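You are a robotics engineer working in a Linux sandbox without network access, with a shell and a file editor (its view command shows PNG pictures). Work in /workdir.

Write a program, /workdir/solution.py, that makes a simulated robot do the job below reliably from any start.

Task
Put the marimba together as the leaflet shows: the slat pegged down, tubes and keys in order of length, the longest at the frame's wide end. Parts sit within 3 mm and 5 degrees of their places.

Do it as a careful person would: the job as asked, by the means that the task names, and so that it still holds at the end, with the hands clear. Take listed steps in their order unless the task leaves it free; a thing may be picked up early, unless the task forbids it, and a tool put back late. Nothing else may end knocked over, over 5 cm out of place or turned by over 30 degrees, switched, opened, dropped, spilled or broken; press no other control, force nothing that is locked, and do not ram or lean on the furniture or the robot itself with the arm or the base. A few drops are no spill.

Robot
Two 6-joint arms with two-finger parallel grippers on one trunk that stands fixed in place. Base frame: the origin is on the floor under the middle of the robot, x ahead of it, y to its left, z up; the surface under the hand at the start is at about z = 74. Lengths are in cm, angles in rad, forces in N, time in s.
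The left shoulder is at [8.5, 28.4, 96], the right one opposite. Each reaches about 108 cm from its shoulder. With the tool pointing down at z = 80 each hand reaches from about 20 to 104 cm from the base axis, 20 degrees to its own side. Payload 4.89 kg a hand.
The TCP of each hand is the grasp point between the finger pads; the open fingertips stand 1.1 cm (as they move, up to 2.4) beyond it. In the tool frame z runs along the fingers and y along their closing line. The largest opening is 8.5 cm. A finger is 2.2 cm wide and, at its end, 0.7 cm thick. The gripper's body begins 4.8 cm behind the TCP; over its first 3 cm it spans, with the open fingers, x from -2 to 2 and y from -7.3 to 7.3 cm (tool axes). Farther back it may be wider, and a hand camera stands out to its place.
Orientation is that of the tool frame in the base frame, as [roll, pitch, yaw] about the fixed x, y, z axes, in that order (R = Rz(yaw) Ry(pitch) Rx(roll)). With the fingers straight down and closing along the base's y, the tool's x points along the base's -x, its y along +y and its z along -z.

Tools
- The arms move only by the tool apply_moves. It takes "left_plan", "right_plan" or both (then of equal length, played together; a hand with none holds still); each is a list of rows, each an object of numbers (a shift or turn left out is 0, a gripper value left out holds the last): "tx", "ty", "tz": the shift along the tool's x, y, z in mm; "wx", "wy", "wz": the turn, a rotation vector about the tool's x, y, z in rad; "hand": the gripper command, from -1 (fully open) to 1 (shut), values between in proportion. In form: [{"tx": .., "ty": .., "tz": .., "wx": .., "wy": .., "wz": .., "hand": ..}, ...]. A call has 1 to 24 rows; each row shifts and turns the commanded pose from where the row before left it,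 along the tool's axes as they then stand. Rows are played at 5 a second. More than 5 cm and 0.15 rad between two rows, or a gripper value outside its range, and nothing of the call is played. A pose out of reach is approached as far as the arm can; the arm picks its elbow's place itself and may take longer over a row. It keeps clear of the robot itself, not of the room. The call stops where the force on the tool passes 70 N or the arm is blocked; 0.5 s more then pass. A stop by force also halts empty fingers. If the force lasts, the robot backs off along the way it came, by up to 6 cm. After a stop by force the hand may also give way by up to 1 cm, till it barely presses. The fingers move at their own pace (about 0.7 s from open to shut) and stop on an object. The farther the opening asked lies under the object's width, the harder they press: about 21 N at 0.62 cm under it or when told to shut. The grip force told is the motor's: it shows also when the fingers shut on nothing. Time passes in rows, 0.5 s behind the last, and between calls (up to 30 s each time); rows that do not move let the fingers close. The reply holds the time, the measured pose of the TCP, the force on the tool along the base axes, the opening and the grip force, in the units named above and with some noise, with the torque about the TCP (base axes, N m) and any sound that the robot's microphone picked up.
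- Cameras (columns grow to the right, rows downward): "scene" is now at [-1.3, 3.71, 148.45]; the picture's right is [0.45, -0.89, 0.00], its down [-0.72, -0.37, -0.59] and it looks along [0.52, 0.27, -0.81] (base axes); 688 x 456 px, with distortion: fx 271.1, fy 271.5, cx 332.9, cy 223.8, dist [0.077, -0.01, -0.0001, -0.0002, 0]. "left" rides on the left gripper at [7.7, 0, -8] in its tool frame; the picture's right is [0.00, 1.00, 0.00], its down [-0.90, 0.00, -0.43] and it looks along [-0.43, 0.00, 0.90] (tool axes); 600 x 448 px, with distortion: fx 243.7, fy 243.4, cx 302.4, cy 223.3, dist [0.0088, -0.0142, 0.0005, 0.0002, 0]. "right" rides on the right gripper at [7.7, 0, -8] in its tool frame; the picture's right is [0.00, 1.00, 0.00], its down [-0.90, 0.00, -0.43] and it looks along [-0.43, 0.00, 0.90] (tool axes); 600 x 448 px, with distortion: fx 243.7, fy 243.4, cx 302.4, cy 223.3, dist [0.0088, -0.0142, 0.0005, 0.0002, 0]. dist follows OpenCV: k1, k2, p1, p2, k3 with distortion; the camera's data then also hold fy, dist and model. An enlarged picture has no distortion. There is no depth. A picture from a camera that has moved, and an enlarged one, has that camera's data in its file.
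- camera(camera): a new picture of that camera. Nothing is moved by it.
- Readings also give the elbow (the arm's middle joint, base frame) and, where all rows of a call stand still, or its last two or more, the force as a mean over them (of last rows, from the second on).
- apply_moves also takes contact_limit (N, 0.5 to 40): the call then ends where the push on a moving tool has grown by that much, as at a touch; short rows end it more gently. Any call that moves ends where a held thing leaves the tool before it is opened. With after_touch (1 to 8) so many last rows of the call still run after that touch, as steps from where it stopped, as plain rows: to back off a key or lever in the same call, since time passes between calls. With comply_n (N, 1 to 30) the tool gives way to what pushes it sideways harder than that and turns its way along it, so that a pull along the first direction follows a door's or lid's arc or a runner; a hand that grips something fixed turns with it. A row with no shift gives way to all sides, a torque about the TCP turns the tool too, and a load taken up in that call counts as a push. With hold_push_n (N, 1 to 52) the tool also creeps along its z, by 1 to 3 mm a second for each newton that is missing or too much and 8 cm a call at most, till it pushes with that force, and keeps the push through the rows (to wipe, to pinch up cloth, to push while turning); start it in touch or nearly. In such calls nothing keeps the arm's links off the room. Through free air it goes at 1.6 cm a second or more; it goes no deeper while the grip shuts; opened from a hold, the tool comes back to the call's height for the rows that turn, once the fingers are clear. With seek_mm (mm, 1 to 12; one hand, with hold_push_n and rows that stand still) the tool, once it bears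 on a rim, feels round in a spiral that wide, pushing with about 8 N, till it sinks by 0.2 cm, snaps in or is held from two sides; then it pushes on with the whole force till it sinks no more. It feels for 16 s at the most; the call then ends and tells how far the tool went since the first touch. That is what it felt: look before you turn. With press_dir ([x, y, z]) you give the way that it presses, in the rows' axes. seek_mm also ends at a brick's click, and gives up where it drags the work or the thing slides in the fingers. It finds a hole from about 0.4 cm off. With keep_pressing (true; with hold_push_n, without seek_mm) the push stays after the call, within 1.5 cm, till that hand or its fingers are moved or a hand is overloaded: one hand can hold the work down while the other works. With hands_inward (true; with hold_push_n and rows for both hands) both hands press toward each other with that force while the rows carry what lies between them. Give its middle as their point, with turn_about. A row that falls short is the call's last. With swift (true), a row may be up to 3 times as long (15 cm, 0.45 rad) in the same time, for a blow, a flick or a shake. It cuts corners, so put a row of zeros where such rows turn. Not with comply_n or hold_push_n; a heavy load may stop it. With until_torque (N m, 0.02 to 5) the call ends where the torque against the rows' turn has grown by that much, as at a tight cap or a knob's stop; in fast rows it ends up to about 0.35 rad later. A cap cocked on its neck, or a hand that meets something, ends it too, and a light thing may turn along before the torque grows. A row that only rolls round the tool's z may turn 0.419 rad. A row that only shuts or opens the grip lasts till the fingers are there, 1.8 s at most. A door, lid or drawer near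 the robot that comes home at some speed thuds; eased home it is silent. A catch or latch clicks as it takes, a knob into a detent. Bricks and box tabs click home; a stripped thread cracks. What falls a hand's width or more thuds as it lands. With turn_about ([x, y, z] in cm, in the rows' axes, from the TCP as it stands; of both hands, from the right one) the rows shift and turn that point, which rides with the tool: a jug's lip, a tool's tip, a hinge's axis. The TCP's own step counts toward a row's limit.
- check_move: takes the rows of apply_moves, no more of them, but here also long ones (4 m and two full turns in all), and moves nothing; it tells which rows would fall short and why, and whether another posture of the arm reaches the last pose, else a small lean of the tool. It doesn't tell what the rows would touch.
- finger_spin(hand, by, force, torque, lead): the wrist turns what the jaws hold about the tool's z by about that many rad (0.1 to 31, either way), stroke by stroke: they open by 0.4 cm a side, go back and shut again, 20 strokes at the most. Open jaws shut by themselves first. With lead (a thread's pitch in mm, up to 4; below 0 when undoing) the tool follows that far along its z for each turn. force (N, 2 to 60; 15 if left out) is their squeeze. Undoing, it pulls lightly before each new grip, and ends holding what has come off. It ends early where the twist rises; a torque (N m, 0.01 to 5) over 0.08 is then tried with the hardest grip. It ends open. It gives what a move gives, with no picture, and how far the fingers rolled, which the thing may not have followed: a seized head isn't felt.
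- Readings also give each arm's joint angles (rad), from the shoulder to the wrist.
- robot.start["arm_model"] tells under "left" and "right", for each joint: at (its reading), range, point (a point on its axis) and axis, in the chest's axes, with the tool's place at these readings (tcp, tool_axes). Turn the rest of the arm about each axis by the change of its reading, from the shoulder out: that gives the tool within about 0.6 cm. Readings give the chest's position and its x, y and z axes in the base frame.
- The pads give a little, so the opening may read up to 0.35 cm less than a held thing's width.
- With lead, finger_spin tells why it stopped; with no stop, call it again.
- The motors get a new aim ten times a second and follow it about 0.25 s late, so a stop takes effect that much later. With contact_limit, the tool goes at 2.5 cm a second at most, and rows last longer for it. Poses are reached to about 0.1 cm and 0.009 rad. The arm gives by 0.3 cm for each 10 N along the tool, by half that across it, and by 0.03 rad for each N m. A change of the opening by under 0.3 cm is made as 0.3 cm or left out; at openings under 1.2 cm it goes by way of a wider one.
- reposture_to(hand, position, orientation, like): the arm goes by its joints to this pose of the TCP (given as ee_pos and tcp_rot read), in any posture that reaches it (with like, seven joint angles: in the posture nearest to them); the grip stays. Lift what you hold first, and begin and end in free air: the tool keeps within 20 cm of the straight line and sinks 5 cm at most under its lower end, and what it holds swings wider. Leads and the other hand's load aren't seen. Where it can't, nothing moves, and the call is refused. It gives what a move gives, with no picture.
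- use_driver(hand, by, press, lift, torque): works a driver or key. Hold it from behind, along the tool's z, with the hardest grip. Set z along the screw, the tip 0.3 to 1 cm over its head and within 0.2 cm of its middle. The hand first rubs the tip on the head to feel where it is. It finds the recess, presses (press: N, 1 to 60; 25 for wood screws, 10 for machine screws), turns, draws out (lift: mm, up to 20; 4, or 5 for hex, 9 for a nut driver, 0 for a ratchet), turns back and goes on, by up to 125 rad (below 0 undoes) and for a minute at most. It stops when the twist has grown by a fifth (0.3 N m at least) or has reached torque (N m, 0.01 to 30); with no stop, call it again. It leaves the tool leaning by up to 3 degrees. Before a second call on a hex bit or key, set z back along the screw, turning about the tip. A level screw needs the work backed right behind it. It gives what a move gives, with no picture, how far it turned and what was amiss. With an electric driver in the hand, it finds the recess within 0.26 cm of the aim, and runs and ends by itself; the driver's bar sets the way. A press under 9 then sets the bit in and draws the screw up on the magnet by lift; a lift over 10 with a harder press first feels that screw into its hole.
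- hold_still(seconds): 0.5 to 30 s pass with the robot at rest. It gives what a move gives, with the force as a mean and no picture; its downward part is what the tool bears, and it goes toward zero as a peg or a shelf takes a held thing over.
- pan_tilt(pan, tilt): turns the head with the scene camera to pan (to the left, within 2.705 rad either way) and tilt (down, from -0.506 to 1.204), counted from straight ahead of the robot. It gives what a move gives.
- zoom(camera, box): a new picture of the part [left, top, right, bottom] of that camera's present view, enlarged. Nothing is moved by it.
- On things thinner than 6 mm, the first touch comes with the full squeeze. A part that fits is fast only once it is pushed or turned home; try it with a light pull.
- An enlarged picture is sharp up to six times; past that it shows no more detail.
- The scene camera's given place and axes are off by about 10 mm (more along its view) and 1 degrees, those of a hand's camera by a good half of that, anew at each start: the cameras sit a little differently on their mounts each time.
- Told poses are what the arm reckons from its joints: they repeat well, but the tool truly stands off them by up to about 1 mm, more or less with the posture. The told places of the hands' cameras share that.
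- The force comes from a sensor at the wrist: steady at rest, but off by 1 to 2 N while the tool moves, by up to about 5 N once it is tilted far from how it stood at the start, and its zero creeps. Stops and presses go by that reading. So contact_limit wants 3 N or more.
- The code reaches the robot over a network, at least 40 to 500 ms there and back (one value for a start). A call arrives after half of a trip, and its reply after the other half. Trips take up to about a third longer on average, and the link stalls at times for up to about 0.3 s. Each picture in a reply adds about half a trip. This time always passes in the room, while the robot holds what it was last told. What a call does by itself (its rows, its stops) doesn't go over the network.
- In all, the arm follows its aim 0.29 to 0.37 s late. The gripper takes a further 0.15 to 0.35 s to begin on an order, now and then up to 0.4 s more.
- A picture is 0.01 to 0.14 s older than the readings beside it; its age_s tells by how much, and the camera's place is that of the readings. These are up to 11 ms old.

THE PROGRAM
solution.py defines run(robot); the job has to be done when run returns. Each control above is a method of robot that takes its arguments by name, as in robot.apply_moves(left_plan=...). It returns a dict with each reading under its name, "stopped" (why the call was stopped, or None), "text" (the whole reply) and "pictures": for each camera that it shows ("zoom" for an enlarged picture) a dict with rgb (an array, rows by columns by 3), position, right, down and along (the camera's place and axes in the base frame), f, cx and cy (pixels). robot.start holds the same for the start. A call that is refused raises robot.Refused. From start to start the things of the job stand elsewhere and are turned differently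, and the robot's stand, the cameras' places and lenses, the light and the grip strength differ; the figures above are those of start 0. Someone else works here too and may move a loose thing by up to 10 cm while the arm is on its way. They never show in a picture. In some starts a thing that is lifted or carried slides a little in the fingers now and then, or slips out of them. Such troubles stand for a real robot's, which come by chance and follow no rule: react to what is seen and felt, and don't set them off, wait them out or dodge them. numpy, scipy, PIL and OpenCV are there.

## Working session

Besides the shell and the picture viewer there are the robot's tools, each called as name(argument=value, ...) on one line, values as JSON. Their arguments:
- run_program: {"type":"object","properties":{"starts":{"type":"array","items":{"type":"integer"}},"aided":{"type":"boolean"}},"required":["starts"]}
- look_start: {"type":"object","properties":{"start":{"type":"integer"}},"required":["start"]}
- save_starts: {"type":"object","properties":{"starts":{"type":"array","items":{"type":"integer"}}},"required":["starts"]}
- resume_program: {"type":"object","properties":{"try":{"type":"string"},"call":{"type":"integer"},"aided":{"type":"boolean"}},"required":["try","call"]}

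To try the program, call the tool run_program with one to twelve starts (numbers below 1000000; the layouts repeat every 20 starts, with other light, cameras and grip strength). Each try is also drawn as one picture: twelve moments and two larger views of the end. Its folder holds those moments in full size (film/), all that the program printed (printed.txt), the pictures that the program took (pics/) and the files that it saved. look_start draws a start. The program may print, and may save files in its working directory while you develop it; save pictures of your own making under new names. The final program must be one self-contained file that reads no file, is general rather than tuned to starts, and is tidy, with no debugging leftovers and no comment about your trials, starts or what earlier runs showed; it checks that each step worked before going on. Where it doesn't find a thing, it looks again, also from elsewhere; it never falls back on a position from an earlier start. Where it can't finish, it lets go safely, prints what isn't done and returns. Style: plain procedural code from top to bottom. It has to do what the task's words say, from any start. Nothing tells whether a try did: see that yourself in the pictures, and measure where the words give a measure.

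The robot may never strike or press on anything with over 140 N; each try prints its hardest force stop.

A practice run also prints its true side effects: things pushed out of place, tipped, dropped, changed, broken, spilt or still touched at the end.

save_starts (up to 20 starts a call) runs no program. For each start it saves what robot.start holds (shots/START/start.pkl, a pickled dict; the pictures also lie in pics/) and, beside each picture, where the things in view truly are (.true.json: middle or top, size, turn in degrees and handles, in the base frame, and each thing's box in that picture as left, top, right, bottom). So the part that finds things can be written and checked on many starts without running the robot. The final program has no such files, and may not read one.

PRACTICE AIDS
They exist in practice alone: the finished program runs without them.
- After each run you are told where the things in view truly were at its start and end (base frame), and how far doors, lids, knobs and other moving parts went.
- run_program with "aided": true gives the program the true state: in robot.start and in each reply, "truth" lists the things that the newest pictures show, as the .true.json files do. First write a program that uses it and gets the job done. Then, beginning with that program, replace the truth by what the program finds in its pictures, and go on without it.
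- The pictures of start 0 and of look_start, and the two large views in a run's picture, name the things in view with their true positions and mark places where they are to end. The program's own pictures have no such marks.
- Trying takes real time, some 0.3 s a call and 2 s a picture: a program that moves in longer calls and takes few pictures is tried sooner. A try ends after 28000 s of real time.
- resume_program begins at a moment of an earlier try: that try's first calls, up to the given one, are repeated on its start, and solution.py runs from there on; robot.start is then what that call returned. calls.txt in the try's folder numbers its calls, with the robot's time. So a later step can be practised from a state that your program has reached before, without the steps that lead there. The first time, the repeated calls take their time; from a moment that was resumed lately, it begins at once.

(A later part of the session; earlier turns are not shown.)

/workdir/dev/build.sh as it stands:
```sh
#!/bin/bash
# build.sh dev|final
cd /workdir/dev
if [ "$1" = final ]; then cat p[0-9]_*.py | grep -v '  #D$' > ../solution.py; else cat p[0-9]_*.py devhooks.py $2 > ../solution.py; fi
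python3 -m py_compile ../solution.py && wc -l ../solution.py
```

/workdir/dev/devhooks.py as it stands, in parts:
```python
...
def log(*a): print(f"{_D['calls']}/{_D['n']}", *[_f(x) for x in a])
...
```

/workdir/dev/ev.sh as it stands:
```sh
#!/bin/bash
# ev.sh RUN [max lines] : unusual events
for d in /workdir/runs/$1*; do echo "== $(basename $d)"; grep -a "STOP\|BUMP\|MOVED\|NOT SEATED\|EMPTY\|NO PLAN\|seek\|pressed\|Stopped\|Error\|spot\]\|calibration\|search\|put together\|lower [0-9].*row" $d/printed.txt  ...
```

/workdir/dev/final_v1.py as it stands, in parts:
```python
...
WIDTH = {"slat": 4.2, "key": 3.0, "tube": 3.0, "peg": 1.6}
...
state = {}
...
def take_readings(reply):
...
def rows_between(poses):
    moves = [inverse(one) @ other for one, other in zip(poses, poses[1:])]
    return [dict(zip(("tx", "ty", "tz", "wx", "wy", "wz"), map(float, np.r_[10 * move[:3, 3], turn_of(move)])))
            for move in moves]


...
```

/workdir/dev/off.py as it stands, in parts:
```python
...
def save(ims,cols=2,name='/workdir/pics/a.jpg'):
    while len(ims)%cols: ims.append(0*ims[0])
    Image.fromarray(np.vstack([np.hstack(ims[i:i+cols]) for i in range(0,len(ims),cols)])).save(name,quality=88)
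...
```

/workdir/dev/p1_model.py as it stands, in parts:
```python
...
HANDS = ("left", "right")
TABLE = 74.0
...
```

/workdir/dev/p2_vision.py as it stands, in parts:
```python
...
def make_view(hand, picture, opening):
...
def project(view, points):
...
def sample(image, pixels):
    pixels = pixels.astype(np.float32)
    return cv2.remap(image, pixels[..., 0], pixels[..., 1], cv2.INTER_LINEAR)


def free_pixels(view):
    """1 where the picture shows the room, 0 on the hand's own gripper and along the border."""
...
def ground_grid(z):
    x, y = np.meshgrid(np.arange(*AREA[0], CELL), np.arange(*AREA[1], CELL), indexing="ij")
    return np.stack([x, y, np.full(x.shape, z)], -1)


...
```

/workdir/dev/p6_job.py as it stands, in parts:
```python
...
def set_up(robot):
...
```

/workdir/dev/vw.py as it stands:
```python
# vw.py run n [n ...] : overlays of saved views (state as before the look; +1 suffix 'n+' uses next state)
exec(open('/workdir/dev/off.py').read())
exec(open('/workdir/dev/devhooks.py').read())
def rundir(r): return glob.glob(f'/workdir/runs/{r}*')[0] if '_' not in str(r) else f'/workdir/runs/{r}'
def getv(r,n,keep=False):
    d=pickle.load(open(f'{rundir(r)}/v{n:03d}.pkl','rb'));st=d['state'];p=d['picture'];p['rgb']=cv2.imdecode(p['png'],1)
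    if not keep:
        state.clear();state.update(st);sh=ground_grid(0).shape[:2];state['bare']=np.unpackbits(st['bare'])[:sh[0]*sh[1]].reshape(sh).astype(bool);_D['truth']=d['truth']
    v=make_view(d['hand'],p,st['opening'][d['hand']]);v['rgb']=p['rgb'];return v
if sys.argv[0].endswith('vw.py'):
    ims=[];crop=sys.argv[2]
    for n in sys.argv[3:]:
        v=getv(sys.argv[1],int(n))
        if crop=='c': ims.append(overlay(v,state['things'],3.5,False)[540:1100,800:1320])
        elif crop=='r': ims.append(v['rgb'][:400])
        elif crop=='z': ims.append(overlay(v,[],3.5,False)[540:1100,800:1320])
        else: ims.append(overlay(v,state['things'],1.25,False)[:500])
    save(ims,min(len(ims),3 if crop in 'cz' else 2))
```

resume_program(try="018_start1677", call=101, aided=true)

```text
start 1677: the program ran to its end; ended at 265 s after 1 calls; force stops 0; side effects: marimba peg is still touched; picture: runs/020_start1677/film.png
truly, at the start (base frame, cm): marimba frame middle [60.4, 15.2, 81.7], turned -86.0 degrees; tube slat middle [44.3, 15.8, 74.4], turned -95.0 degrees; slat peg middle [45.0, -9.4, 76.1], turned 6.0 degrees; slat peg middle [39.6, -29.2, 74.8], turned 89.0 degrees; longest bamboo tube middle [38.1, -10.1, 79.8], turned 91.0 degrees; longest marimba key middle [60.8, 51.2, 74.5], turned 5.0 degrees; second longest bamboo tube middle [38.7, 62.6, 79.3], turned -30.0 degrees; second longest marimba key middle [47.0, 50.8, 74.5], turned 4.0 degrees; third longest bamboo tube middle [49.8, -9.8, 78.9], turned 10.0 degrees; third longest marimba key middle [86.3, 36.6, 74.5], turned 84.0 degrees; middle bamboo tube middle [39.1, 41.2, 78.4], turned -98.0 degrees; middle marimba key middle [62.1, -22.6, 74.5], turned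 0.0 degrees; third shortest bamboo tube middle [39.4, -25.2, 78.0], turned -120.0 degrees; third shortest marimba key middle [53.4, 48.6, 74.5], turned -8.0 degrees; second shortest bamboo tube middle [40.7, 52.6, 77.5], turned -81.0 degrees; second shortest marimba key middle [74.2, -16.1, 74.5], turned 6.0 degrees
truly, at the end (base frame, cm): marimba frame middle [60.4, 15.2, 81.7], turned -86.0 degrees; tube slat middle [60.5, 15.2, 84.9], turned 94.0 degrees; slat peg middle [59.3, 33.6, 84.9], turned -169.0 degrees; slat peg middle [39.6, -29.1, 77.7], turned 89.0 degrees; longest bamboo tube middle [38.1, -10.1, 79.8], turned 91.0 degrees; longest marimba key middle [60.8, 51.2, 74.5], turned 5.0 degrees; second longest bamboo tube middle [38.7, 62.6, 79.3], turned -30.0 degrees; second longest marimba key middle [47.0, 50.8, 74.5], turned 4.0 degrees; third longest bamboo tube middle [49.8, -9.8, 78.9], turned 10.0 degrees; third longest marimba key middle [86.3, 36.6, 74.5], turned 84.0 degrees; middle bamboo tube middle [39.1, 41.2, 78.4], turned -98.0 degrees; middle marimba key middle [62.1, -22.6, 74.5], turned 0.0 degrees; third shortest bamboo tube middle [39.4, -25.2, 78.0], turned -120.0 degrees; third shortest marimba key middle [53.4, 48.6, 74.5], turned -8.0 degrees; second shortest bamboo tube middle [40.7, 52.6, 77.5], turned -81.0 degrees; second shortest marimba key middle [74.2, -16.1, 74.5], turned 6.0 degrees
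None
['right_ee_pos: [42.2, -29.15, 79.43]', 'right_tcp_rot: [-3.138, -0.942, 3.126]', 'right_force: [0.9, -1.7, 0.0]', 'right_mean force: [0.6, -1.67, 0.21]', 'right_ft_torque: [0.27, 0.0, -0.21]', 'right_opening: 1.56', 'right_grip_force: 38.1', 'right_joint angles: [-0.014, 0.595, 0.0, 1.826, 1.478, 1.573, 0.002]', 'right_elbow: [29.79, -41.59, 131.21]']
[('slat peg', [59.3, 33.6, 84.9], [1.6, 1.6, 4.2]), ('slat peg', [39.6, -29.1, 77.7], [1.6, 1.6, 4.2])]
```

```bash
cd /workdir; cp dev/final_v1.py solution.py; ls runs | tail -3
```

```text
018_start906
019_start1677
020_start1677
```

```bash
cd /workdir/dev
cat > x2.py <<'E'

_rng = [None]
_play2 = play
def play(hand, path, opening=None, **o):
    load = state["load"]
    if _rng[0] is None: _rng[0] = np.random.default_rng(int(np.asarray(state["robot"].start["pictures"]["left"]["rgb"], np.int64).sum()))
    rng = _rng[0]
    if load and len(path) > 12 and not o and "tested" not in load and load["hand"] == hand:
        load["tested"] = True
        kind = load["thing"]["kind"]
        if rng.random() < {"peg": 0.45, "slat": 0.25, "tube": 0.25, "key": 0.3}[kind]:
            i = int(rng.integers(3, 0.72 * len(path)))
            if i > 3 and (r := _play2(hand, path[:i - 3])): return r
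            rows = rows_between([state["aim"][hand]] + path[i - 3:i + 3])
            rows[3]["hand"] = 1 - (WIDTH[kind] + 0.6) / 4.25
            take_readings(state["robot"].apply_moves(**{hand + "_plan": rows + [{}, {"hand": 1}, {}, {}, {}]}))
            state["aim"][hand] = path[:i + 3][-1]
            log("STOP TESTDROP", kind, load["thing"]["rank"], i, len(path), path[i][:3, 3])
            return "the held thing left the tool"
    return _play2(hand, path, opening, **o)
E
./build.sh dev x2.py
```

```text
1853 ../solution.py
```

run_program(starts=[40,41,43,44,46,49,50,57], aided=true)

```text
start 40: the program ran to its end; ended at 504 s after 118 calls; force stops 0; side effects: none; picture: runs/021_start40/film.png
truly, at the start (base frame, cm): marimba frame middle [52.3, 31.2, 81.7], turned -93.0 degrees; tube slat middle [34.4, 30.5, 74.4], turned 98.0 degrees; slat peg middle [44.7, -1.3, 76.1], turned -43.0 degrees; slat peg middle [45.9, -17.7, 76.1], turned -175.0 degrees; longest bamboo tube middle [33.1, 6.5, 79.8], turned 118.0 degrees; longest marimba key middle [56.8, 63.9, 74.5], turned -2.0 degrees; second longest bamboo tube middle [38.7, 80.8, 79.3], turned -167.0 degrees; second longest marimba key middle [41.1, 64.7, 74.5], turned 177.0 degrees; third longest bamboo tube middle [42.2, 6.1, 78.9], turned 126.0 degrees; third longest marimba key middle [72.0, 68.2, 74.5], turned 133.0 degrees; middle bamboo tube middle [33.7, 59.3, 78.4], turned 33.0 degrees; middle marimba key middle [56.2, -5.8, 74.5], turned -8.0 degrees; third shortest bamboo tube middle [35.8, -2.9, 78.0], turned 136.0 degrees; third shortest marimba key middle [48.0, 64.6, 74.5], turned 170.0 degrees; second shortest bamboo tube middle [35.0, 67.5, 77.5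], turned -102.0 degrees; second shortest marimba key middle [66.1, 0.3, 74.5], turned -17.0 degrees
truly, at the end (base frame, cm): marimba frame middle [52.2, 31.2, 81.7], turned -93.0 degrees; tube slat middle [34.3, 29.8, 79.8], turned 168.0 degrees; slat peg middle [44.7, -1.3, 76.1], turned -43.0 degrees; slat peg middle [45.9, -17.7, 76.1], turned -175.0 degrees; longest bamboo tube middle [33.1, 6.5, 79.8], turned 118.0 degrees; longest marimba key middle [56.8, 63.9, 74.5], turned -2.0 degrees; third longest bamboo tube middle [42.2, 6.1, 78.9], turned 126.0 degrees; third longest marimba key middle [72.0, 68.2, 74.5], turned 133.0 degrees; middle marimba key middle [56.2, -5.8, 74.5], turned -8.0 degrees; third shortest bamboo tube middle [35.8, -2.9, 78.0], turned 136.0 degrees; second shortest marimba key middle [66.1, 0.3, 74.5], turned -17.0 degrees; shortest bamboo tube middle [35.5, -12.6, 77.1], turned -95.0 degrees; shortest marimba key middle [50.3, -4.2, 74.5], turned 0.0 degrees

start 41: the program ran to its end; ended at 802 s after 287 calls; force stops 0; side effects: none; picture: runs/021_start41/film.png
truly, at the start (base frame, cm): marimba frame middle [56.1, 20.6, 81.7], turned -89.0 degrees; tube slat middle [37.7, 18.9, 74.4], turned -79.0 degrees; slat peg middle [46.3, -20.3, 76.3], turned 77.0 degrees; slat peg middle [50.4, -25.6, 76.1], turned -45.0 degrees; longest bamboo tube middle [35.5, -5.4, 79.8], turned 26.0 degrees; longest marimba key middle [55.3, 53.0, 74.5], turned -177.0 degrees; second longest marimba key middle [43.2, 57.6, 74.5], turned -9.0 degrees; third longest bamboo tube middle [43.7, -4.9, 78.9], turned -92.0 degrees; third longest marimba key middle [69.4, 54.4, 74.5], turned 147.0 degrees; middle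 bamboo tube middle [36.1, 48.6, 78.4], turned -168.0 degrees; middle marimba key middle [55.3, -12.2, 74.5], turned 1.0 degrees; third shortest bamboo tube middle [38.2, -16.5, 78.0], turned 17.0 degrees; third shortest marimba key middle [50.0, 51.2, 74.5], turned 1.0 degrees; second shortest bamboo tube middle [30.8, 56.9, 77.5], turned 19.0 degrees; second shortest marimba key middle [64.5, -15.4, 74.5], turned -169.0 degrees; shortest bamboo tube middle [35.6, -22.8, 77.1], turned -12.0 degrees
truly, at the end (base frame, cm): marimba frame middle [56.1, 20.6, 81.7], turned -89.0 degrees; tube slat middle [56.0, 20.5, 84.9], turned -89.0 degrees; slat peg middle [55.8, 38.9, 84.9], turned 147.0 degrees; slat peg middle [56.3, 2.1, 84.9], turned 2.0 degrees; longest bamboo tube middle [55.8, 34.8, 81.4], turned 162.0 degrees; longest marimba key middle [55.3, 53.0, 74.5], turned -177.0 degrees; second longest bamboo tube middle [55.9, 30.0, 81.8], turned -106.0 degrees; second longest marimba key middle [43.2, 57.6, 74.5], turned -9.0 degrees; third longest bamboo tube middle [56.0, 25.2, 82.3], turned 20.0 degrees; third longest marimba key middle [69.4, 54.4, 74.5], turned 147.0 degrees; middle bamboo tube middle [44.7, 25.3, 75.6], turned -178.0 degrees; middle marimba key middle [55.3, -12.2, 74.5], turned 1.0 degrees; third shortest bamboo tube middle [38.2, -16.5, 78.0], turned 17.0 degrees; second shortest bamboo tube middle [30.8, 56.9, 77.5], turned 19.0 degrees; second shortest marimba key middle [64.5, -15.4, 74.5], turned -169.0 degrees; shortest bamboo tube middle [35.6, -22.8, 77.1], turned -12.0 degrees

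start 43: the program ran to its end; ended at 883 s after 360 calls; force stops 0; side effects: none; picture: runs/021_start43/film.png
truly, at the start (base frame, cm): marimba frame middle [50.2, 11.4, 81.7], turned -93.0 degrees; tube slat middle [35.4, 16.4, 74.4], turned -87.0 degrees; slat peg middle [30.4, -21.9, 76.1], turned 92.0 degrees; slat peg middle [34.7, -31.3, 76.1], turned 154.0 degrees; longest bamboo tube middle [32.6, -9.3, 79.8], turned -73.0 degrees; longest marimba key middle [58.6, 45.7, 74.5], turned -14.0 degrees; second longest bamboo tube middle [37.8, 57.2, 79.3], turned 70.0 degrees; second longest marimba key middle [43.5, 44.0, 74.5], turned 0.0 degrees; third longest bamboo tube middle [42.9, -15.5, 78.9], turned -148.0 degrees; third longest marimba key middle [72.1, 44.0, 74.5], turned 14.0 degrees; middle bamboo tube middle [34.3, 43.1, 78.4], turned 163.0 degrees; middle marimba key middle [56.0, -20.3, 74.5], turned 8.0 degrees; third shortest bamboo tube middle [27.4, -27.8, 78.0], turned 52.0 degrees; third shortest marimba key middle [49.8, 45.0, 74.5], turned 5.0 degrees; second shortest bamboo tube middle [37.9, 50.0, 77.5], turned 39.0 degrees; second shortest marimba key middle [64.0, -25.0, 74.5], turned 173.0 degrees
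truly, at the end (base frame, cm): marimba frame middle [50.2, 11.4, 81.7], turned -93.0 degrees; tube slat middle [50.2, 11.4, 84.9], turned -93.0 degrees; slat peg middle [49.3, -7.0, 84.9], turned 45.0 degrees; slat peg middle [51.1, 29.8, 84.9], turned -31.0 degrees; longest bamboo tube middle [50.8, 25.8, 81.4], turned 51.0 degrees; longest marimba key middle [58.6, 45.7, 74.5], turned -14.0 degrees; second longest bamboo tube middle [50.8, 21.0, 81.8], turned -68.0 degrees; second longest marimba key middle [43.5, 44.0, 74.5], turned 0.0 degrees; third longest bamboo tube middle [50.4, 16.2, 82.3], turned -121.0 degrees; third longest marimba key middle [72.1, 44.0, 74.5], turned 14.0 degrees; middle bamboo tube middle [44.2, 23.8, 92.2], turned 115.0 degrees; middle marimba key middle [56.0, -20.3, 74.5], turned 8.0 degrees; third shortest bamboo tube middle [27.4, -27.8, 78.0], turned 52.0 degrees; third shortest marimba key middle [49.8, 45.0, 74.5], turned 5.0 degrees; second shortest marimba key middle [64.0, -25.0, 74.5], turned 173.0 degrees; shortest bamboo tube middle [36.4, -19.7, 77.1], turned -108.0 degrees

start 44: the program ran to its end; ended at 461 s after 110 calls; force stops 0; side effects: marimba slat on the floor; picture: runs/021_start44/film.png
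truly, at the start (base frame, cm): marimba frame middle [54.0, 24.3, 81.7], turned -91.0 degrees; tube slat middle [36.9, 24.5, 74.4], turned -89.0 degrees; slat peg middle [35.1, -14.5, 76.1], turned 52.0 degrees; slat peg middle [45.9, -21.3, 76.1], turned -19.0 degrees; longest bamboo tube middle [32.6, -0.8, 79.8], turned 0.0 degrees; longest marimba key middle [55.6, 63.7, 74.5], turned 1.0 degrees; second longest bamboo tube middle [30.6, 61.8, 79.3], turned 159.0 degrees; second longest marimba key middle [38.0, 58.4, 74.5], turned 8.0 degrees; third longest bamboo tube middle [42.7, -4.2, 78.9], turned -87.0 degrees; third longest marimba key middle [65.9, 62.5, 74.5], turned -174.0 degrees; middle bamboo tube middle [31.3, 49.6, 78.4], turned -169.0 degrees; middle marimba key middle [57.0, -12.1, 74.5], turned -7.0 degrees; third shortest bamboo tube middle [38.3, -27.7, 78.0], turned 33.0 degrees; third shortest marimba key middle [45.4, 62.6, 74.5], turned -6.0 degrees; second shortest bamboo tube middle [30.1, 56.0, 77.5], turned -95.0 degrees; second shortest marimba key middle [70.7, -14.1, 74.5], turned -27.0 degrees
truly, at the end (base frame, cm): marimba frame middle [54.0, 24.2, 81.7], turned -91.0 degrees; slat peg middle [35.1, -14.5, 76.1], turned 52.0 degrees; slat peg middle [45.9, -21.3, 76.1], turned -19.0 degrees; longest bamboo tube middle [32.6, -0.8, 79.8], turned 0.0 degrees; third longest bamboo tube middle [42.7, -4.2, 78.9], turned -87.0 degrees; third longest marimba key middle [65.9, 62.5, 74.5], turned -174.0 degrees; middle marimba key middle [57.0, -12.1, 74.5], turned -7.0 degrees; third shortest bamboo tube middle [38.3, -27.7, 78.0], turned 33.0 degrees; second shortest marimba key middle [70.7, -14.1, 74.5], turned -27.0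 degrees; shortest bamboo tube middle [33.7, -7.9, 77.1], turned -128.0 degrees; shortest marimba key middle [50.9, -11.1, 74.5], turned 1.0 degrees

start 46: the program ran to its end; ended at 97 s after 17 calls; force stops 0; side effects: none; picture: runs/021_start46/film.png
truly, at the start (base frame, cm): marimba frame middle [52.0, 7.4, 81.7], turned -90.0 degrees; tube slat middle [34.6, 9.1, 74.4], turned -83.0 degrees; slat peg middle [44.1, -15.3, 76.1], turned 123.0 degrees; slat peg middle [45.7, -21.3, 76.1], turned -38.0 degrees; longest bamboo tube middle [31.1, -19.5, 79.8], turned -80.0 degrees; longest marimba key middle [54.8, 48.3, 74.5], turned -2.0 degrees; second longest bamboo tube middle [37.9, 53.6, 79.3], turned -144.0 degrees; second longest marimba key middle [44.4, 47.0, 74.5], turned 4.0 degrees; third longest bamboo tube middle [36.9, -17.9, 78.9], turned -109.0 degrees; third longest marimba key middle [64.0, 38.7, 74.5], turned 18.0 degrees; middle bamboo tube middle [37.4, 33.1, 78.4], turned -21.0 degrees; middle marimba key middle [56.5, -23.5, 74.5], turned 0.0 degrees; third shortest bamboo tube middle [40.2, -38.4, 78.0], turned 178.0 degrees; third shortest marimba key middle [49.8, 43.5, 74.5], turned 0.0 degrees; second shortest bamboo tube middle [35.0, 46.5, 77.5], turned 123.0 degrees; second shortest marimba key middle [68.1, -25.1, 74.5], turned 133.0 degrees
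truly, at the end (base frame, cm): marimba frame middle [52.0, 7.4, 81.7], turned -90.0 degrees; tube slat middle [34.6, 9.1, 74.4], turned -83.0 degrees; slat peg middle [44.1, -15.3, 76.1], turned 123.0 degrees; slat peg middle [45.7, -21.3, 76.1], turned -38.0 degrees; longest bamboo tube middle [31.1, -19.5, 79.8], turned -80.0 degrees; longest marimba key middle [54.8, 48.3, 74.5], turned -2.0 degrees; third longest bamboo tube middle [36.9, -17.9, 78.9], turned -109.0 degrees; third longest marimba key middle [64.0, 38.7, 74.5], turned 18.0 degrees; middle bamboo tube middle [37.4, 33.1, 78.4], turned -21.0 degrees; middle marimba key middle [56.5, -23.5, 74.5], turned 0.0 degrees; third shortest bamboo tube middle [40.2, -38.4, 78.0], turned 178.0 degrees; third shortest marimba key middle [49.8, 43.5, 74.5], turned 0.0 degrees; second shortest marimba key middle [68.1, -25.1, 74.5], turned 133.0 degrees; shortest bamboo tube middle [34.0, -29.1, 77.1], turned 88.0 degrees; shortest marimba key middle [51.1, -25.5, 74.5], turned 4.0 degrees

start 49: the program ran to its end; ended at 378 s after 123 calls; force stops 0; side effects: none; picture: runs/021_start49/film.png
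truly, at the start (base frame, cm): marimba frame middle [49.8, 23.8, 81.7], turned -99.0 degrees; tube slat middle [28.8, 22.8, 74.4], turned -82.0 degrees; slat peg middle [35.4, -4.5, 76.1], turned -132.0 degrees; slat peg middle [40.1, -16.4, 76.2], turned 72.0 degrees; longest bamboo tube middle [29.7, -5.3, 79.8], turned -89.0 degrees; longest marimba key middle [50.1, 59.1, 74.5], turned 2.0 degrees; second longest bamboo tube middle [26.1, 69.6, 79.3], turned -10.0 degrees; second longest marimba key middle [34.5, 64.8, 74.5], turned 9.0 degrees; third longest bamboo tube middle [40.6, -1.9, 78.9], turned -88.0 degrees; third longest marimba key middle [62.1, 59.9, 74.5], turned -23.0 degrees; middle bamboo tube middle [29.9, 46.5, 78.4], turned 86.0 degrees; middle marimba key middle [51.4, -12.2, 74.5], turned -2.0 degrees; third shortest bamboo tube middle [34.3, -27.2, 78.0], turned -137.0 degrees; third shortest marimba key middle [43.0, 63.0, 74.5], turned 3.0 degrees; second shortest bamboo tube middle [27.7, 61.0, 77.5], turned 100.0 degrees; second shortest marimba key middle [58.8, -9.5, 74.5], turned 8.0 degrees
truly, at the end (base frame, cm): marimba frame middle [49.8, 23.8, 81.7], turned -99.0 degrees; tube slat middle [30.2, 22.1, 75.0], turned -63.0 degrees; slat peg middle [35.4, -4.5, 76.1], turned -132.0 degrees; slat peg middle [40.1, -16.4, 76.2], turned 72.0 degrees; longest bamboo tube middle [29.7, -5.3, 79.8], turned -89.0 degrees; longest marimba key middle [50.1, 59.1, 74.5], turned 2.0 degrees; second longest bamboo tube middle [26.1, 69.6, 79.3], turned -10.0 degrees; third longest bamboo tube middle [40.6, -1.9, 78.9], turned -88.0 degrees; third longest marimba key middle [62.1, 59.9, 74.5], turned -23.0 degrees; middle bamboo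 tube middle [29.9, 46.5, 78.4], turned 86.0 degrees; middle marimba key middle [51.4, -12.2, 74.5], turned -2.0 degrees; third shortest bamboo tube middle [34.3, -27.2, 78.0], turned -137.0 degrees; third shortest marimba key middle [43.0, 63.0, 74.5], turned 3.0 degrees; second shortest bamboo tube middle [27.7, 61.0, 77.5], turned 100.0 degrees; second shortest marimba key middle [58.8, -9.5, 74.5], turned 8.0 degrees; shortest bamboo tube middle [31.2, -11.5, 77.1], turned 159.0 degrees

start 50: the program ran to its end; ended at 576 s after 242 calls; force stops 0; side effects: none; picture: runs/021_start50/film.png
truly, at the start (base frame, cm): marimba frame middle [57.4, 20.4, 81.7], turned -83.0 degrees; tube slat middle [38.3, 23.9, 74.4], turned -84.0 degrees; slat peg middle [48.6, -6.7, 76.1], turned -79.0 degrees; slat peg middle [49.6, -12.3, 76.1], turned -161.0 degrees; longest bamboo tube middle [38.2, 0.1, 79.8], turned 31.0 degrees; longest marimba key middle [63.6, 57.8, 74.5], turned -2.0 degrees; second longest bamboo tube middle [43.6, 63.0, 79.3], turned 178.0 degrees; second longest marimba key middle [49.3, 53.6, 74.5], turned 0.0 degrees; third longest bamboo tube middle [43.2, -8.8, 78.9], turned 30.0 degrees; third longest marimba key middle [76.6, 53.6, 74.5], turned 2.0 degrees; middle bamboo tube middle [36.3, 48.0, 78.4], turned -15.0 degrees; middle marimba key middle [60.5, -13.0, 74.5], turned 2.0 degrees; third shortest bamboo tube middle [41.7, -33.0, 78.0], turned -12.0 degrees; third shortest marimba key middle [56.3, 52.5, 74.5], turned 16.0 degrees; second shortest bamboo tube middle [43.7, 49.8, 77.5], turned 27.0 degrees; second shortest marimba key middle [71.2, -15.5, 74.5], turned -20.0 degrees
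truly, at the end (base frame, cm): marimba frame middle [57.4, 20.4, 81.7], turned -83.0 degrees; tube slat middle [57.4, 20.4, 84.9], turned -83.0 degrees; slat peg middle [55.2, 38.6, 84.9], turned -87.0 degrees; slat peg middle [55.4, -1.1, 74.8], turned 103.0 degrees; longest bamboo tube middle [38.2, 0.1, 79.8], turned 31.0 degrees; longest marimba key middle [63.6, 57.8, 74.5], turned -2.0 degrees; third longest bamboo tube middle [43.2, -8.8, 78.9], turned 30.0 degrees; third longest marimba key middle [76.6, 53.6, 74.5], turned 2.0 degrees; middle marimba key middle [41.1, 20.0, 74.5], turned 0.0 degrees; third shortest bamboo tube middle [41.7, -33.0, 78.0], turned -12.0 degrees; second shortest marimba key middle [71.2, -15.5, 74.5], turned -20.0 degrees; shortest bamboo tube middle [36.9, -21.7, 77.1], turned 0.0 degrees; shortest marimba key middle [59.1, -16.0, 74.5], turned 0.0 degrees

start 57: the program ran to its end; ended at 77 s after 17 calls; force stops 0; side effects: none; picture: runs/021_start57/film.png
truly, at the start (base frame, cm): marimba frame middle [60.4, 15.2, 81.7], turned -86.0 degrees; tube slat middle [44.3, 15.8, 74.4], turned -95.0 degrees; slat peg middle [45.0, -9.4, 76.1], turned 6.0 degrees; slat peg middle [39.6, -29.2, 74.8], turned 89.0 degrees; longest bamboo tube middle [38.1, -10.1, 79.8], turned 91.0 degrees; longest marimba key middle [60.8, 51.2, 74.5], turned 5.0 degrees; second longest bamboo tube middle [38.7, 62.6, 79.3], turned -30.0 degrees; second longest marimba key middle [47.0, 50.8, 74.5], turned 4.0 degrees; third longest bamboo tube middle [49.8, -9.8, 78.9], turned 10.0 degrees; third longest marimba key middle [86.3, 36.6, 74.5], turned 84.0 degrees; middle bamboo tube middle [39.1, 41.2, 78.4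], turned -98.0 degrees; middle marimba key middle [62.1, -22.6, 74.5], turned 0.0 degrees; third shortest bamboo tube middle [39.4, -25.2, 78.0], turned -120.0 degrees; third shortest marimba key middle [53.4, 48.6, 74.5], turned -8.0 degrees; second shortest bamboo tube middle [40.7, 52.6, 77.5], turned -81.0 degrees; second shortest marimba key middle [74.2, -16.1, 74.5], turned 6.0 degrees
truly, at the end (base frame, cm): marimba frame middle [60.4, 15.2, 81.7], turned -86.0 degrees; tube slat middle [44.3, 15.8, 74.4], turned -95.0 degrees; slat peg middle [45.0, -9.4, 76.1], turned 6.0 degrees; slat peg middle [39.6, -29.2, 74.8], turned 89.0 degrees; longest bamboo tube middle [38.1, -10.1, 79.8], turned 91.0 degrees; longest marimba key middle [60.8, 51.2, 74.5], turned 5.0 degrees; third longest bamboo tube middle [49.8, -9.8, 78.9], turned 10.0 degrees; third longest marimba key middle [86.3, 36.6, 74.5], turned 84.0 degrees; middle marimba key middle [62.1, -22.6, 74.5], turned 0.0 degrees; third shortest bamboo tube middle [39.4, -25.2, 78.0], turned -120.0 degrees; second shortest marimba key middle [74.2, -16.1, 74.5], turned 6.0 degrees; shortest bamboo tube middle [45.0, -17.2, 77.1], turned 172.0 degrees; shortest marimba key middle [57.2, -19.8, 74.5], turned 1.0 degrees
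```

```bash
cd /workdir/dev; cp final_v1.py ../solution.py; ./ev.sh 021 200 | grep -v " search " | cut -c1-110 | head -70; head -12 ../runs/021_start46/printed.txt | cut -c1-150; python3 - <<'E'
from PIL import Image
import glob
o=Image.new('RGB',(1200,448))
for i,s in enumerate((46,57)):
    f=sorted(glob.glob(f'/workdir/runs/021_start{s}/pics/*left.png'))[1]; o.paste(Image.open(f),(600*i,0))
o.save('/workdir/pics/a.jpg',quality=90)
E
```

```text
== 021_start40
44/16 STOP TESTDROP slat 0 17 34 [43.16 30.71 94.03]
44/16 EMPTY HAND False
Stopped: the slat cannot be found
== 021_start41
140/36 lower 8.60 9.27 [.30 -1.30 .60] row 14:
141/36 lower 8.60 9.27 [-.10 -1.70 1.00] row 4: 
144/36 lower 8.60 9.23 [-.50 -.40 1.40] row 4: 
164/39 STOP TESTDROP tube 1 5 23 [32.62 67.90 103.53]
164/39 EMPTY HAND False
243/53 STOP TESTDROP tube 3 12 26 [44.02 37.27 101.69]
243/53 EMPTY HAND False
249/55 NO PLAN tube 4
253/57 NO PLAN tube 4
257/59 NO PLAN tube 4
261/61 NO PLAN tube 4
265/63 NO PLAN tube 4
269/65 NO PLAN tube 4
273/67 NO PLAN tube 4
277/69 NO PLAN tube 4
281/71 NO PLAN tube 4
Stopped: tube 4 cannot be brought to its place
== 021_start43
140/34 STOP TESTDROP tube 0 11 21 [41.66 8.33 104.39]
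140/34 EMPTY HAND False
146/36 PLAN tube 0 right 1.57 4.50 [spot] [25.71 5.04 77.59 2.53 .47] [9.86 .00 7.55]
292/56 STOP TESTDROP tube 3 14 24 [44.03 23.59 101.76]
292/56 EMPTY HAND False
Stopped: tube 4 cannot be found
== 021_start44
43/16 STOP TESTDROP slat 0 16 35 [44.13 23.99 94.03]
43/16 EMPTY HAND False
Stopped: the slat cannot be found
== 021_start46
3/1 calibration failed left 1
5/2 calibration failed left 1
7/3 calibration failed left 1
9/4 calibration failed left 1
11/5 calibration failed left 1
13/6 calibration failed left 1
15/7 calibration failed left 1
Stopped: the frame cannot be found
== 021_start49
44/16 STOP TESTDROP slat 0 10 33 [33.08 21.39 94.03]
44/16 EMPTY HAND False
52/19 MOVED [[slat 0]]
59/22 MOVED [[slat 0]]
66/25 MOVED [[slat 0]]
73/28 MOVED [[slat 0]]
80/31 MOVED [[slat 0]]
88/34 MOVED [[slat 0]]
98/37 MOVED [[slat 0]]
109/40 MOVED [[slat 0]]
117/43 MOVED [[slat 0]]
Stopped: the slat cannot be brought to its place
== 021_start50
111/28 STOP TESTDROP peg 0 10 25 [52.64 -8.37 96.85]
111/28 EMPTY HAND False
120/30 PLAN key 3 right 1.45 4.50 [spot] [60.58 -13.01 76.53 1.60 .00] [-.00 .00 2.53]
141/33 PLAN key 6 right 3.83 4.50 [spot] [55.43 -8.25 76.53 1.55 .00] [4.80 .00 2.53]
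163/36 PLAN key 6 right 4.12 4.50 [spot] [36.84 8.00 76.53 2.62 .00] [4.80 .00 2.53]
183/39 PLAN key 6 left .12 4.50 [spot] [62.60 -12.40 76.53 -1.57 .00] [-.00 .00 2.53]
208/42 NO PLAN the peg at the narrow end
217/44 NO PLAN the peg at the narrow end
223/46 NO PLAN the peg at the narrow end
229/48 NO PLAN the peg at the narrow end
235/50 NO PLAN the peg at the narrow end
Stopped: the peg at the narrow end cannot be brought to its place
== 021_start57
3/1 calibration failed left 1
3/1   found slat 0 0.91 [93.54 19.49 89.16] 0.01 err[58.94 10.39 14.76]
3/1 calibration failed left 1
5/2   found slat 0 0.67 [84.69 -18.70 75.03] 0.23 err[50.09 -27.80 0.63]
5/2 calibration failed left 1
7/3   found slat 0 0.63 [71.29 -2.06 88.77] 0.35 err[36.69 -11.16 14.37]
7/3 calibration failed left 1
9/4   found slat 0 0.68 [79.28 -19.41 89.63] 0.29 err[44.68 -28.51 15.23]
9/4 calibration failed left 1
11/5   found slat 0 0.73 [109.90 -0.09 75.57] 0.58 err[75.30 -9.19 1.17]
11/5 calibration failed left 1
13/6   found slat 0 0.71 [84.04 49.26 85.36] 0.32 err[49.44 40.16 10.96]
13/6 calibration failed left 1
```

View /workdir/pics/a.jpg

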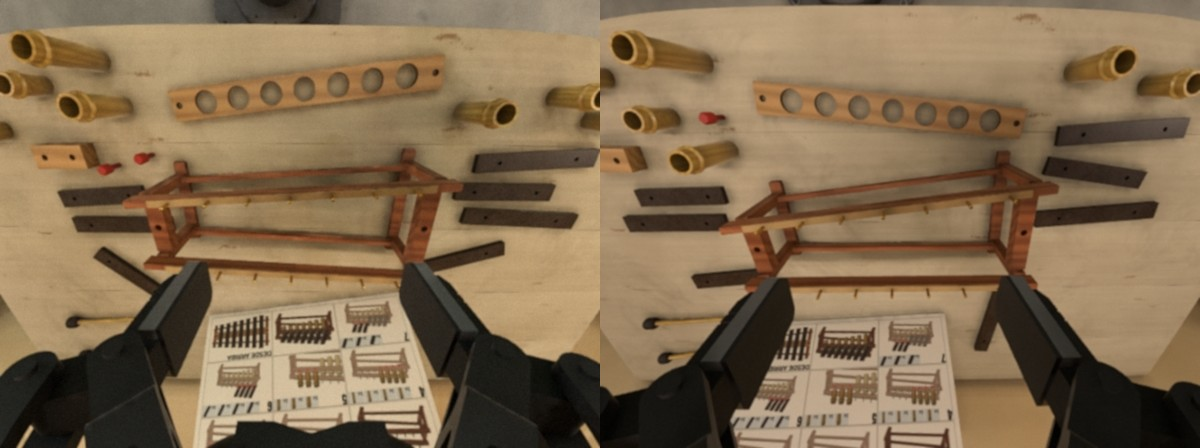

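```bash
cd /workdir/dev; python3 - <<'E'
import sys; sys.argv=['x']
exec(open('/workdir/dev/vw.py').read())
for d in sorted(glob.glob('/workdir/runs/0[12][01567]_start*')):
    r=d.split('/')[-1]
    try: v=getv(r,1)
    except Exception: continue
    g=ground_grid(TABLE); c=state['centre']; m=(abs(g[...,0]-c[0])<12)&(abs(g[...,1]-c[1])<40)
    logs=np.log(cv2.GaussianBlur(v['rgb'].astype(np.float32),(0,0),.7)+6); s=sample(logs,project(v,g))[m&(sample(free_pixels(v),project(v,g))>.9)]
    s=s[s[:,1]>np.median(s[:,1])]
    print(r[9:],state['white']['left'][0],np.median(s[:,:2]-s[:,1:],axis=0),c[:2].round(0),end=' | ')
E
```

```text
13 [0.09 0.19] [0.08 0.19] [39. 25.] | 17 [0.05 0.16] [0.05 0.16] [58. 17.] | 18 [0.04 0.19] [0.04 0.19] [46. 20.] | 5 [0.06 0.19] [0.05 0.19] [52. 11.] | 0 [0.06 0.17] [0.04 0.18] [47. 28.] | 1 [0.07 0.19] [0.07 0.2 ] [49. 21.] | 11 [0.08 0.19] [0.08 0.19] [54. 14.] | 13 [0.09 0.19] [0.08 0.19] [39. 25.] | 17 [0.05 0.16] [0.05 0.16] [58. 17.] | 3 [0.06 0.18] [0.06 0.18] [47. 11.] | 4 [0.07 0.22] [0.07 0.22] [51. 18.] | 6 [0.09 0.21] [0.11 0.22] [49. 10.] | 10 [0.04 0.17] [0.04 0.17] [52. 16.] | 11 [0.08 0.19] [0.08 0.19] [54. 14.] | 12 [0.06 0.17] [0.04 0.16] [55. 24.] | 3 [0.06 0.18] [0.06 0.18] [47. 11.] | 37 [0.08 0.21] [0.11 0.23] [56. 17.] | 7 [0.09 0.18] [0.09 0.19] [55. 22.] | 8 [0.1  0.22] [0.11 0.22] [63. 21.] | 9 [0.08 0.2 ] [0.07 0.19] [49. 21.] | 14 [0.08 0.17] [0.09 0.17] [44. 16.] | 15 [0.06 0.16] [0.05 0.16] [46. 25.] | 16 [0.04 0.18] [0.03 0.18] [49. 12.] | 19 [0.07 0.2 ] [0.06 0.21] [51. 18.] | 22 [0.05 0.16] [0.04 0.17] [60. 16.] | 25 [0.03 0.22] [0.03 0.22] [54. 15.] | 31 [0.04 0.19] [0.04 0.19] [52. 18.] | 32 [0.08 0.16] [0.08 0.15] [52. 28.] | 33 [0.06 0.22] [0.06 0.22] [41. 25.] | 38 [0.07 0.23] [0.07 0.23] [43. 20.] |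 40 [0.07 0.18] [0.08 0.18] [41. 31.] | 41 [0.07 0.18] [0.06 0.18] [46. 23.] | 43 [0.08 0.19] [0.08 0.19] [46. 12.] | 44 [0.07 0.19] [0.07 0.19] [50. 19.] | 46 [0.1  0.19] [0.17 0.32] [50.  9.] | 49 [0.1  0.18] [0.1  0.19] [46. 21.] | 50 [0.1  0.18] [0.1  0.19] [56. 12.] | 57 [0.12 0.17] [0.16 0.26] [57. 16.] | 
```

save_starts(starts=[46,57,100,101,102,103,104,105,106,107,108,109,110,111,112,113,114,115,116,117])

```text
shots/46: start.pkl, pics/000_scene.true.json, pics/000_right.true.json, pics/000_left.true.json
shots/57: start.pkl, pics/000_scene.true.json, pics/000_right.true.json, pics/000_left.true.json
shots/100: start.pkl, pics/000_scene.true.json, pics/000_right.true.json, pics/000_left.true.json
shots/101: start.pkl, pics/000_scene.true.json, pics/000_right.true.json, pics/000_left.true.json
shots/102: start.pkl, pics/000_scene.true.json, pics/000_right.true.json, pics/000_left.true.json
shots/103: start.pkl, pics/000_scene.true.json, pics/000_right.true.json, pics/000_left.true.json
shots/104: start.pkl, pics/000_scene.true.json, pics/000_right.true.json, pics/000_left.true.json
shots/105: start.pkl, pics/000_scene.true.json, pics/000_right.true.json, pics/000_left.true.json
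shots/106: start.pkl, pics/000_scene.true.json, pics/000_right.true.json, pics/000_left.true.json
shots/107: start.pkl, pics/000_scene.true.json, pics/000_right.true.json, pics/000_left.true.json
shots/108: start.pkl, pics/000_scene.true.json, pics/000_right.true.json, pics/000_left.true.json
shots/109: start.pkl, pics/000_scene.true.json, pics/000_right.true.json, pics/000_left.true.json
shots/110: start.pkl, pics/000_scene.true.json, pics/000_right.true.json, pics/000_left.true.json
shots/111: start.pkl, pics/000_scene.true.json, pics/000_right.true.json, pics/000_left.true.json
shots/112: start.pkl, pics/000_scene.true.json, pics/000_right.true.json, pics/000_left.true.json
shots/113: start.pkl, pics/000_scene.true.json, pics/000_right.true.json, pics/000_left.true.json
shots/114: start.pkl, pics/000_scene.true.json, pics/000_right.true.json, pics/000_left.true.json
shots/115: start.pkl, pics/000_scene.true.json, pics/000_right.true.json, pics/000_left.true.json
shots/116: start.pkl, pics/000_scene.true.json, pics/000_right.true.json, pics/000_left.true.json
shots/117: start.pkl, pics/000_scene.true.json, pics/000_right.true.json, pics/000_left.true.json
```

save_starts(starts=[118,119,120,121,122,123,124,125,126,127,128,129,130,131,132,133,134,135,136,137])

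```text
shots/118: start.pkl, pics/000_scene.true.json, pics/000_right.true.json, pics/000_left.true.json
shots/119: start.pkl, pics/000_scene.true.json, pics/000_right.true.json, pics/000_left.true.json
shots/120: start.pkl, pics/000_scene.true.json, pics/000_right.true.json, pics/000_left.true.json
shots/121: start.pkl, pics/000_scene.true.json, pics/000_right.true.json, pics/000_left.true.json
shots/122: start.pkl, pics/000_scene.true.json, pics/000_right.true.json, pics/000_left.true.json
shots/123: start.pkl, pics/000_scene.true.json, pics/000_right.true.json, pics/000_left.true.json
shots/124: start.pkl, pics/000_scene.true.json, pics/000_right.true.json, pics/000_left.true.json
shots/125: start.pkl, pics/000_scene.true.json, pics/000_right.true.json, pics/000_left.true.json
shots/126: start.pkl, pics/000_scene.true.json, pics/000_right.true.json, pics/000_left.true.json
shots/127: start.pkl, pics/000_scene.true.json, pics/000_right.true.json, pics/000_left.true.json
shots/128: start.pkl, pics/000_scene.true.json, pics/000_right.true.json, pics/000_left.true.json
shots/129: start.pkl, pics/000_scene.true.json, pics/000_right.true.json, pics/000_left.true.json
shots/130: start.pkl, pics/000_scene.true.json, pics/000_right.true.json, pics/000_left.true.json
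shots/131: start.pkl, pics/000_scene.true.json, pics/000_right.true.json, pics/000_left.true.json
shots/132: start.pkl, pics/000_scene.true.json, pics/000_right.true.json, pics/000_left.true.json
shots/133: start.pkl, pics/000_scene.true.json, pics/000_right.true.json, pics/000_left.true.json
shots/134: start.pkl, pics/000_scene.true.json, pics/000_right.true.json, pics/000_left.true.json
shots/135: start.pkl, pics/000_scene.true.json, pics/000_right.true.json, pics/000_left.true.json
shots/136: start.pkl, pics/000_scene.true.json, pics/000_right.true.json, pics/000_left.true.json
shots/137: start.pkl, pics/000_scene.true.json, pics/000_right.true.json, pics/000_left.true.json
```

save_starts(starts=[138,139,140,141,142,143,144,145,146,147,148,149,150,151,152,153,154,155,156,157])

```text
shots/138: start.pkl, pics/000_scene.true.json, pics/000_right.true.json, pics/000_left.true.json
shots/139: start.pkl, pics/000_scene.true.json, pics/000_right.true.json, pics/000_left.true.json
shots/140: start.pkl, pics/000_scene.true.json, pics/000_right.true.json, pics/000_left.true.json
shots/141: start.pkl, pics/000_scene.true.json, pics/000_right.true.json, pics/000_left.true.json
shots/142: start.pkl, pics/000_scene.true.json, pics/000_right.true.json, pics/000_left.true.json
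shots/143: start.pkl, pics/000_scene.true.json, pics/000_right.true.json, pics/000_left.true.json
shots/144: start.pkl, pics/000_scene.true.json, pics/000_right.true.json, pics/000_left.true.json
shots/145: start.pkl, pics/000_scene.true.json, pics/000_right.true.json, pics/000_left.true.json
shots/146: start.pkl, pics/000_scene.true.json, pics/000_right.true.json, pics/000_left.true.json
shots/147: start.pkl, pics/000_scene.true.json, pics/000_right.true.json, pics/000_left.true.json
shots/148: start.pkl, pics/000_scene.true.json, pics/000_right.true.json, pics/000_left.true.json
shots/149: start.pkl, pics/000_scene.true.json, pics/000_right.true.json, pics/000_left.true.json
shots/150: start.pkl, pics/000_scene.true.json, pics/000_right.true.json, pics/000_left.true.json
shots/151: start.pkl, pics/000_scene.true.json, pics/000_right.true.json, pics/000_left.true.json
shots/152: start.pkl, pics/000_scene.true.json, pics/000_right.true.json, pics/000_left.true.json
shots/153: start.pkl, pics/000_scene.true.json, pics/000_right.true.json, pics/000_left.true.json
shots/154: start.pkl, pics/000_scene.true.json, pics/000_right.true.json, pics/000_left.true.json
shots/155: start.pkl, pics/000_scene.true.json, pics/000_right.true.json, pics/000_left.true.json
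shots/156: start.pkl, pics/000_scene.true.json, pics/000_right.true.json, pics/000_left.true.json
shots/157: start.pkl, pics/000_scene.true.json, pics/000_right.true.json, pics/000_left.true.json
```

save_starts(starts=[158,159,160,161,162,163,164,165,166,167,168,169,170,171,172,173,174,175,176,177])

```text
shots/158: start.pkl, pics/000_scene.true.json, pics/000_right.true.json, pics/000_left.true.json
shots/159: start.pkl, pics/000_scene.true.json, pics/000_right.true.json, pics/000_left.true.json
shots/160: start.pkl, pics/000_scene.true.json, pics/000_right.true.json, pics/000_left.true.json
shots/161: start.pkl, pics/000_scene.true.json, pics/000_right.true.json, pics/000_left.true.json
shots/162: start.pkl, pics/000_scene.true.json, pics/000_right.true.json, pics/000_left.true.json
shots/163: start.pkl, pics/000_scene.true.json, pics/000_right.true.json, pics/000_left.true.json
shots/164: start.pkl, pics/000_scene.true.json, pics/000_right.true.json, pics/000_left.true.json
shots/165: start.pkl, pics/000_scene.true.json, pics/000_right.true.json, pics/000_left.true.json
shots/166: start.pkl, pics/000_scene.true.json, pics/000_right.true.json, pics/000_left.true.json
shots/167: start.pkl, pics/000_scene.true.json, pics/000_right.true.json, pics/000_left.true.json
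shots/168: start.pkl, pics/000_scene.true.json, pics/000_right.true.json, pics/000_left.true.json
shots/169: start.pkl, pics/000_scene.true.json, pics/000_right.true.json, pics/000_left.true.json
shots/170: start.pkl, pics/000_scene.true.json, pics/000_right.true.json, pics/000_left.true.json
shots/171: start.pkl, pics/000_scene.true.json, pics/000_right.true.json, pics/000_left.true.json
shots/172: start.pkl, pics/000_scene.true.json, pics/000_right.true.json, pics/000_left.true.json
shots/173: start.pkl, pics/000_scene.true.json, pics/000_right.true.json, pics/000_left.true.json
shots/174: start.pkl, pics/000_scene.true.json, pics/000_right.true.json, pics/000_left.true.json
shots/175: start.pkl, pics/000_scene.true.json, pics/000_right.true.json, pics/000_left.true.json
shots/176: start.pkl, pics/000_scene.true.json, pics/000_right.true.json, pics/000_left.true.json
shots/177: start.pkl, pics/000_scene.true.json, pics/000_right.true.json, pics/000_left.true.json
```

save_starts(starts=[178,179,180,181,182,183,184,185,186,187,188,189,190,191,192,193,194,195,196,197])

```text
shots/178: start.pkl, pics/000_scene.true.json, pics/000_right.true.json, pics/000_left.true.json
shots/179: start.pkl, pics/000_scene.true.json, pics/000_right.true.json, pics/000_left.true.json
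shots/180: start.pkl, pics/000_scene.true.json, pics/000_right.true.json, pics/000_left.true.json
shots/181: start.pkl, pics/000_scene.true.json, pics/000_right.true.json, pics/000_left.true.json
shots/182: start.pkl, pics/000_scene.true.json, pics/000_right.true.json, pics/000_left.true.json
shots/183: start.pkl, pics/000_scene.true.json, pics/000_right.true.json, pics/000_left.true.json
shots/184: start.pkl, pics/000_scene.true.json, pics/000_right.true.json, pics/000_left.true.json
shots/185: start.pkl, pics/000_scene.true.json, pics/000_right.true.json, pics/000_left.true.json
shots/186: start.pkl, pics/000_scene.true.json, pics/000_right.true.json, pics/000_left.true.json
shots/187: start.pkl, pics/000_scene.true.json, pics/000_right.true.json, pics/000_left.true.json
shots/188: start.pkl, pics/000_scene.true.json, pics/000_right.true.json, pics/000_left.true.json
shots/189: start.pkl, pics/000_scene.true.json, pics/000_right.true.json, pics/000_left.true.json
shots/190: start.pkl, pics/000_scene.true.json, pics/000_right.true.json, pics/000_left.true.json
shots/191: start.pkl, pics/000_scene.true.json, pics/000_right.true.json, pics/000_left.true.json
shots/192: start.pkl, pics/000_scene.true.json, pics/000_right.true.json, pics/000_left.true.json
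shots/193: start.pkl, pics/000_scene.true.json, pics/000_right.true.json, pics/000_left.true.json
shots/194: start.pkl, pics/000_scene.true.json, pics/000_right.true.json, pics/000_left.true.json
shots/195: start.pkl, pics/000_scene.true.json, pics/000_right.true.json, pics/000_left.true.json
shots/196: start.pkl, pics/000_scene.true.json, pics/000_right.true.json, pics/000_left.true.json
shots/197: start.pkl, pics/000_scene.true.json, pics/000_right.true.json, pics/000_left.true.json
```

```bash
cd /workdir/dev; cat > t11.py <<'E'
import sys
exec(open('/workdir/dev/vw.py').read())
class R: pass
def startviews(n):
    r=R(); r.start=pickle.load(open(f'/workdir/shots/{n}/start.pkl','rb')); set_up(r); out=[]
    for h in HANDS:
        v=make_view(h,r.start['pictures'][h],8.5); v['rgb']=np.asarray(r.start['pictures'][h]['rgb'],np.uint8); out.append(v)
    return out
ALL=sorted(int(d.split('/')[-1]) for d in glob.glob('/workdir/shots/*'))
if sys.argv[0]=='t11.py':
    rows=[]
    for n in ALL:
        for k,v in enumerate(startviews(n)):
            g=ground_grid(TABLE); c=state['centre']; m=(abs(g[...,0]-c[0]-3)<12)&(abs(g[...,1]-c[1])<45)
            logs=np.log(cv2.GaussianBlur(v['rgb'].astype(np.float32),(0,0),.7)+6); P=project(v,g); s=sample(logs,P)[m&(sample(free_pixels(v),P)>.9)]
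            s=s[s[:,1]>np.median(s[:,1])]; t=s[:,:2]-s[:,1:]
            rows.append([n,k,*np.median(t,axis=0),np.exp(np.median(s[:,1]))-6,*(np.percentile(t,80,axis=0)-np.percentile(t,20,axis=0)),np.median(abs(cv2.Laplacian(v['rgb'][...,1].astype(np.float32),-1)))])
    rows=np.array(rows); np.save('light.npy',rows)
    for j,name in enumerate(('red','yellow','G','spread r','spread y','grain'),2):
        o=rows[rows[:,j].argsort()]; print(name,np.percentile(o[:,j],[5,50,95]),' '.join(f"{int(a[0])}{'lr'[int(a[1])]}:{a[j]:.2f}" for a in np.r_[o[:4],o[-7:]]))
E
python3 t11.py
```

```text
red [0.02 0.07 0.12] 184r:-0.04 190l:-0.02 165l:-0.01 153r:-0.00 163r:0.14 126l:0.14 160r:0.15 57l:0.16 46l:0.16 152r:0.18 119r:0.18
yellow [0.13 0.19 0.25] 127l:0.03 190l:0.06 190r:0.10 186r:0.10 175l:0.26 164r:0.26 123r:0.26 130r:0.27 143r:0.27 152l:0.27 46l:0.31
G [107.89 134.58 172.27] 165l:93.01 120l:95.80 142r:97.35 165r:99.24 153l:180.10 158r:181.07 124l:181.34 102r:181.81 57r:184.55 112r:189.36 124r:211.21
spread r [0.01 0.02 0.05] 128r:0.01 193r:0.01 178r:0.01 158r:0.01 6l:0.05 122r:0.05 183r:0.05 142l:0.05 142r:0.06 165l:0.06 166l:0.06
spread y [0.01 0.02 0.04] 112r:0.01 128r:0.01 104r:0.01 9r:0.01 57l:0.04 196l:0.04 46l:0.04 122l:0.06 183l:0.06 122r:0.06 183r:0.06
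grain [2. 3. 6.] 7r:2.00 11l:2.00 11r:2.00 57l:2.00 164l:6.00 164r:6.00 181r:6.00 189l:6.00 186l:6.00 192l:6.00 194l:6.00
```

```bash
cd /workdir/dev; python3 - <<'E'
import sys; sys.argv=['x']
exec(open('t11.py').read())
ims=[]
for n,k in ((184,1),(190,0),(127,0),(165,0),(152,1),(119,1),(124,1),(122,0),(183,1),(142,1),(166,0),(194,0)):
    im=cv2.resize(startviews(n)[k]['rgb'],(360,270),interpolation=cv2.INTER_AREA); cv2.putText(im,f'{n}{"lr"[k]}',(5,262),0,.7,(255,255,0),2); ims.append(im)
save(ims,4)
E
```

```text
(no output)
```

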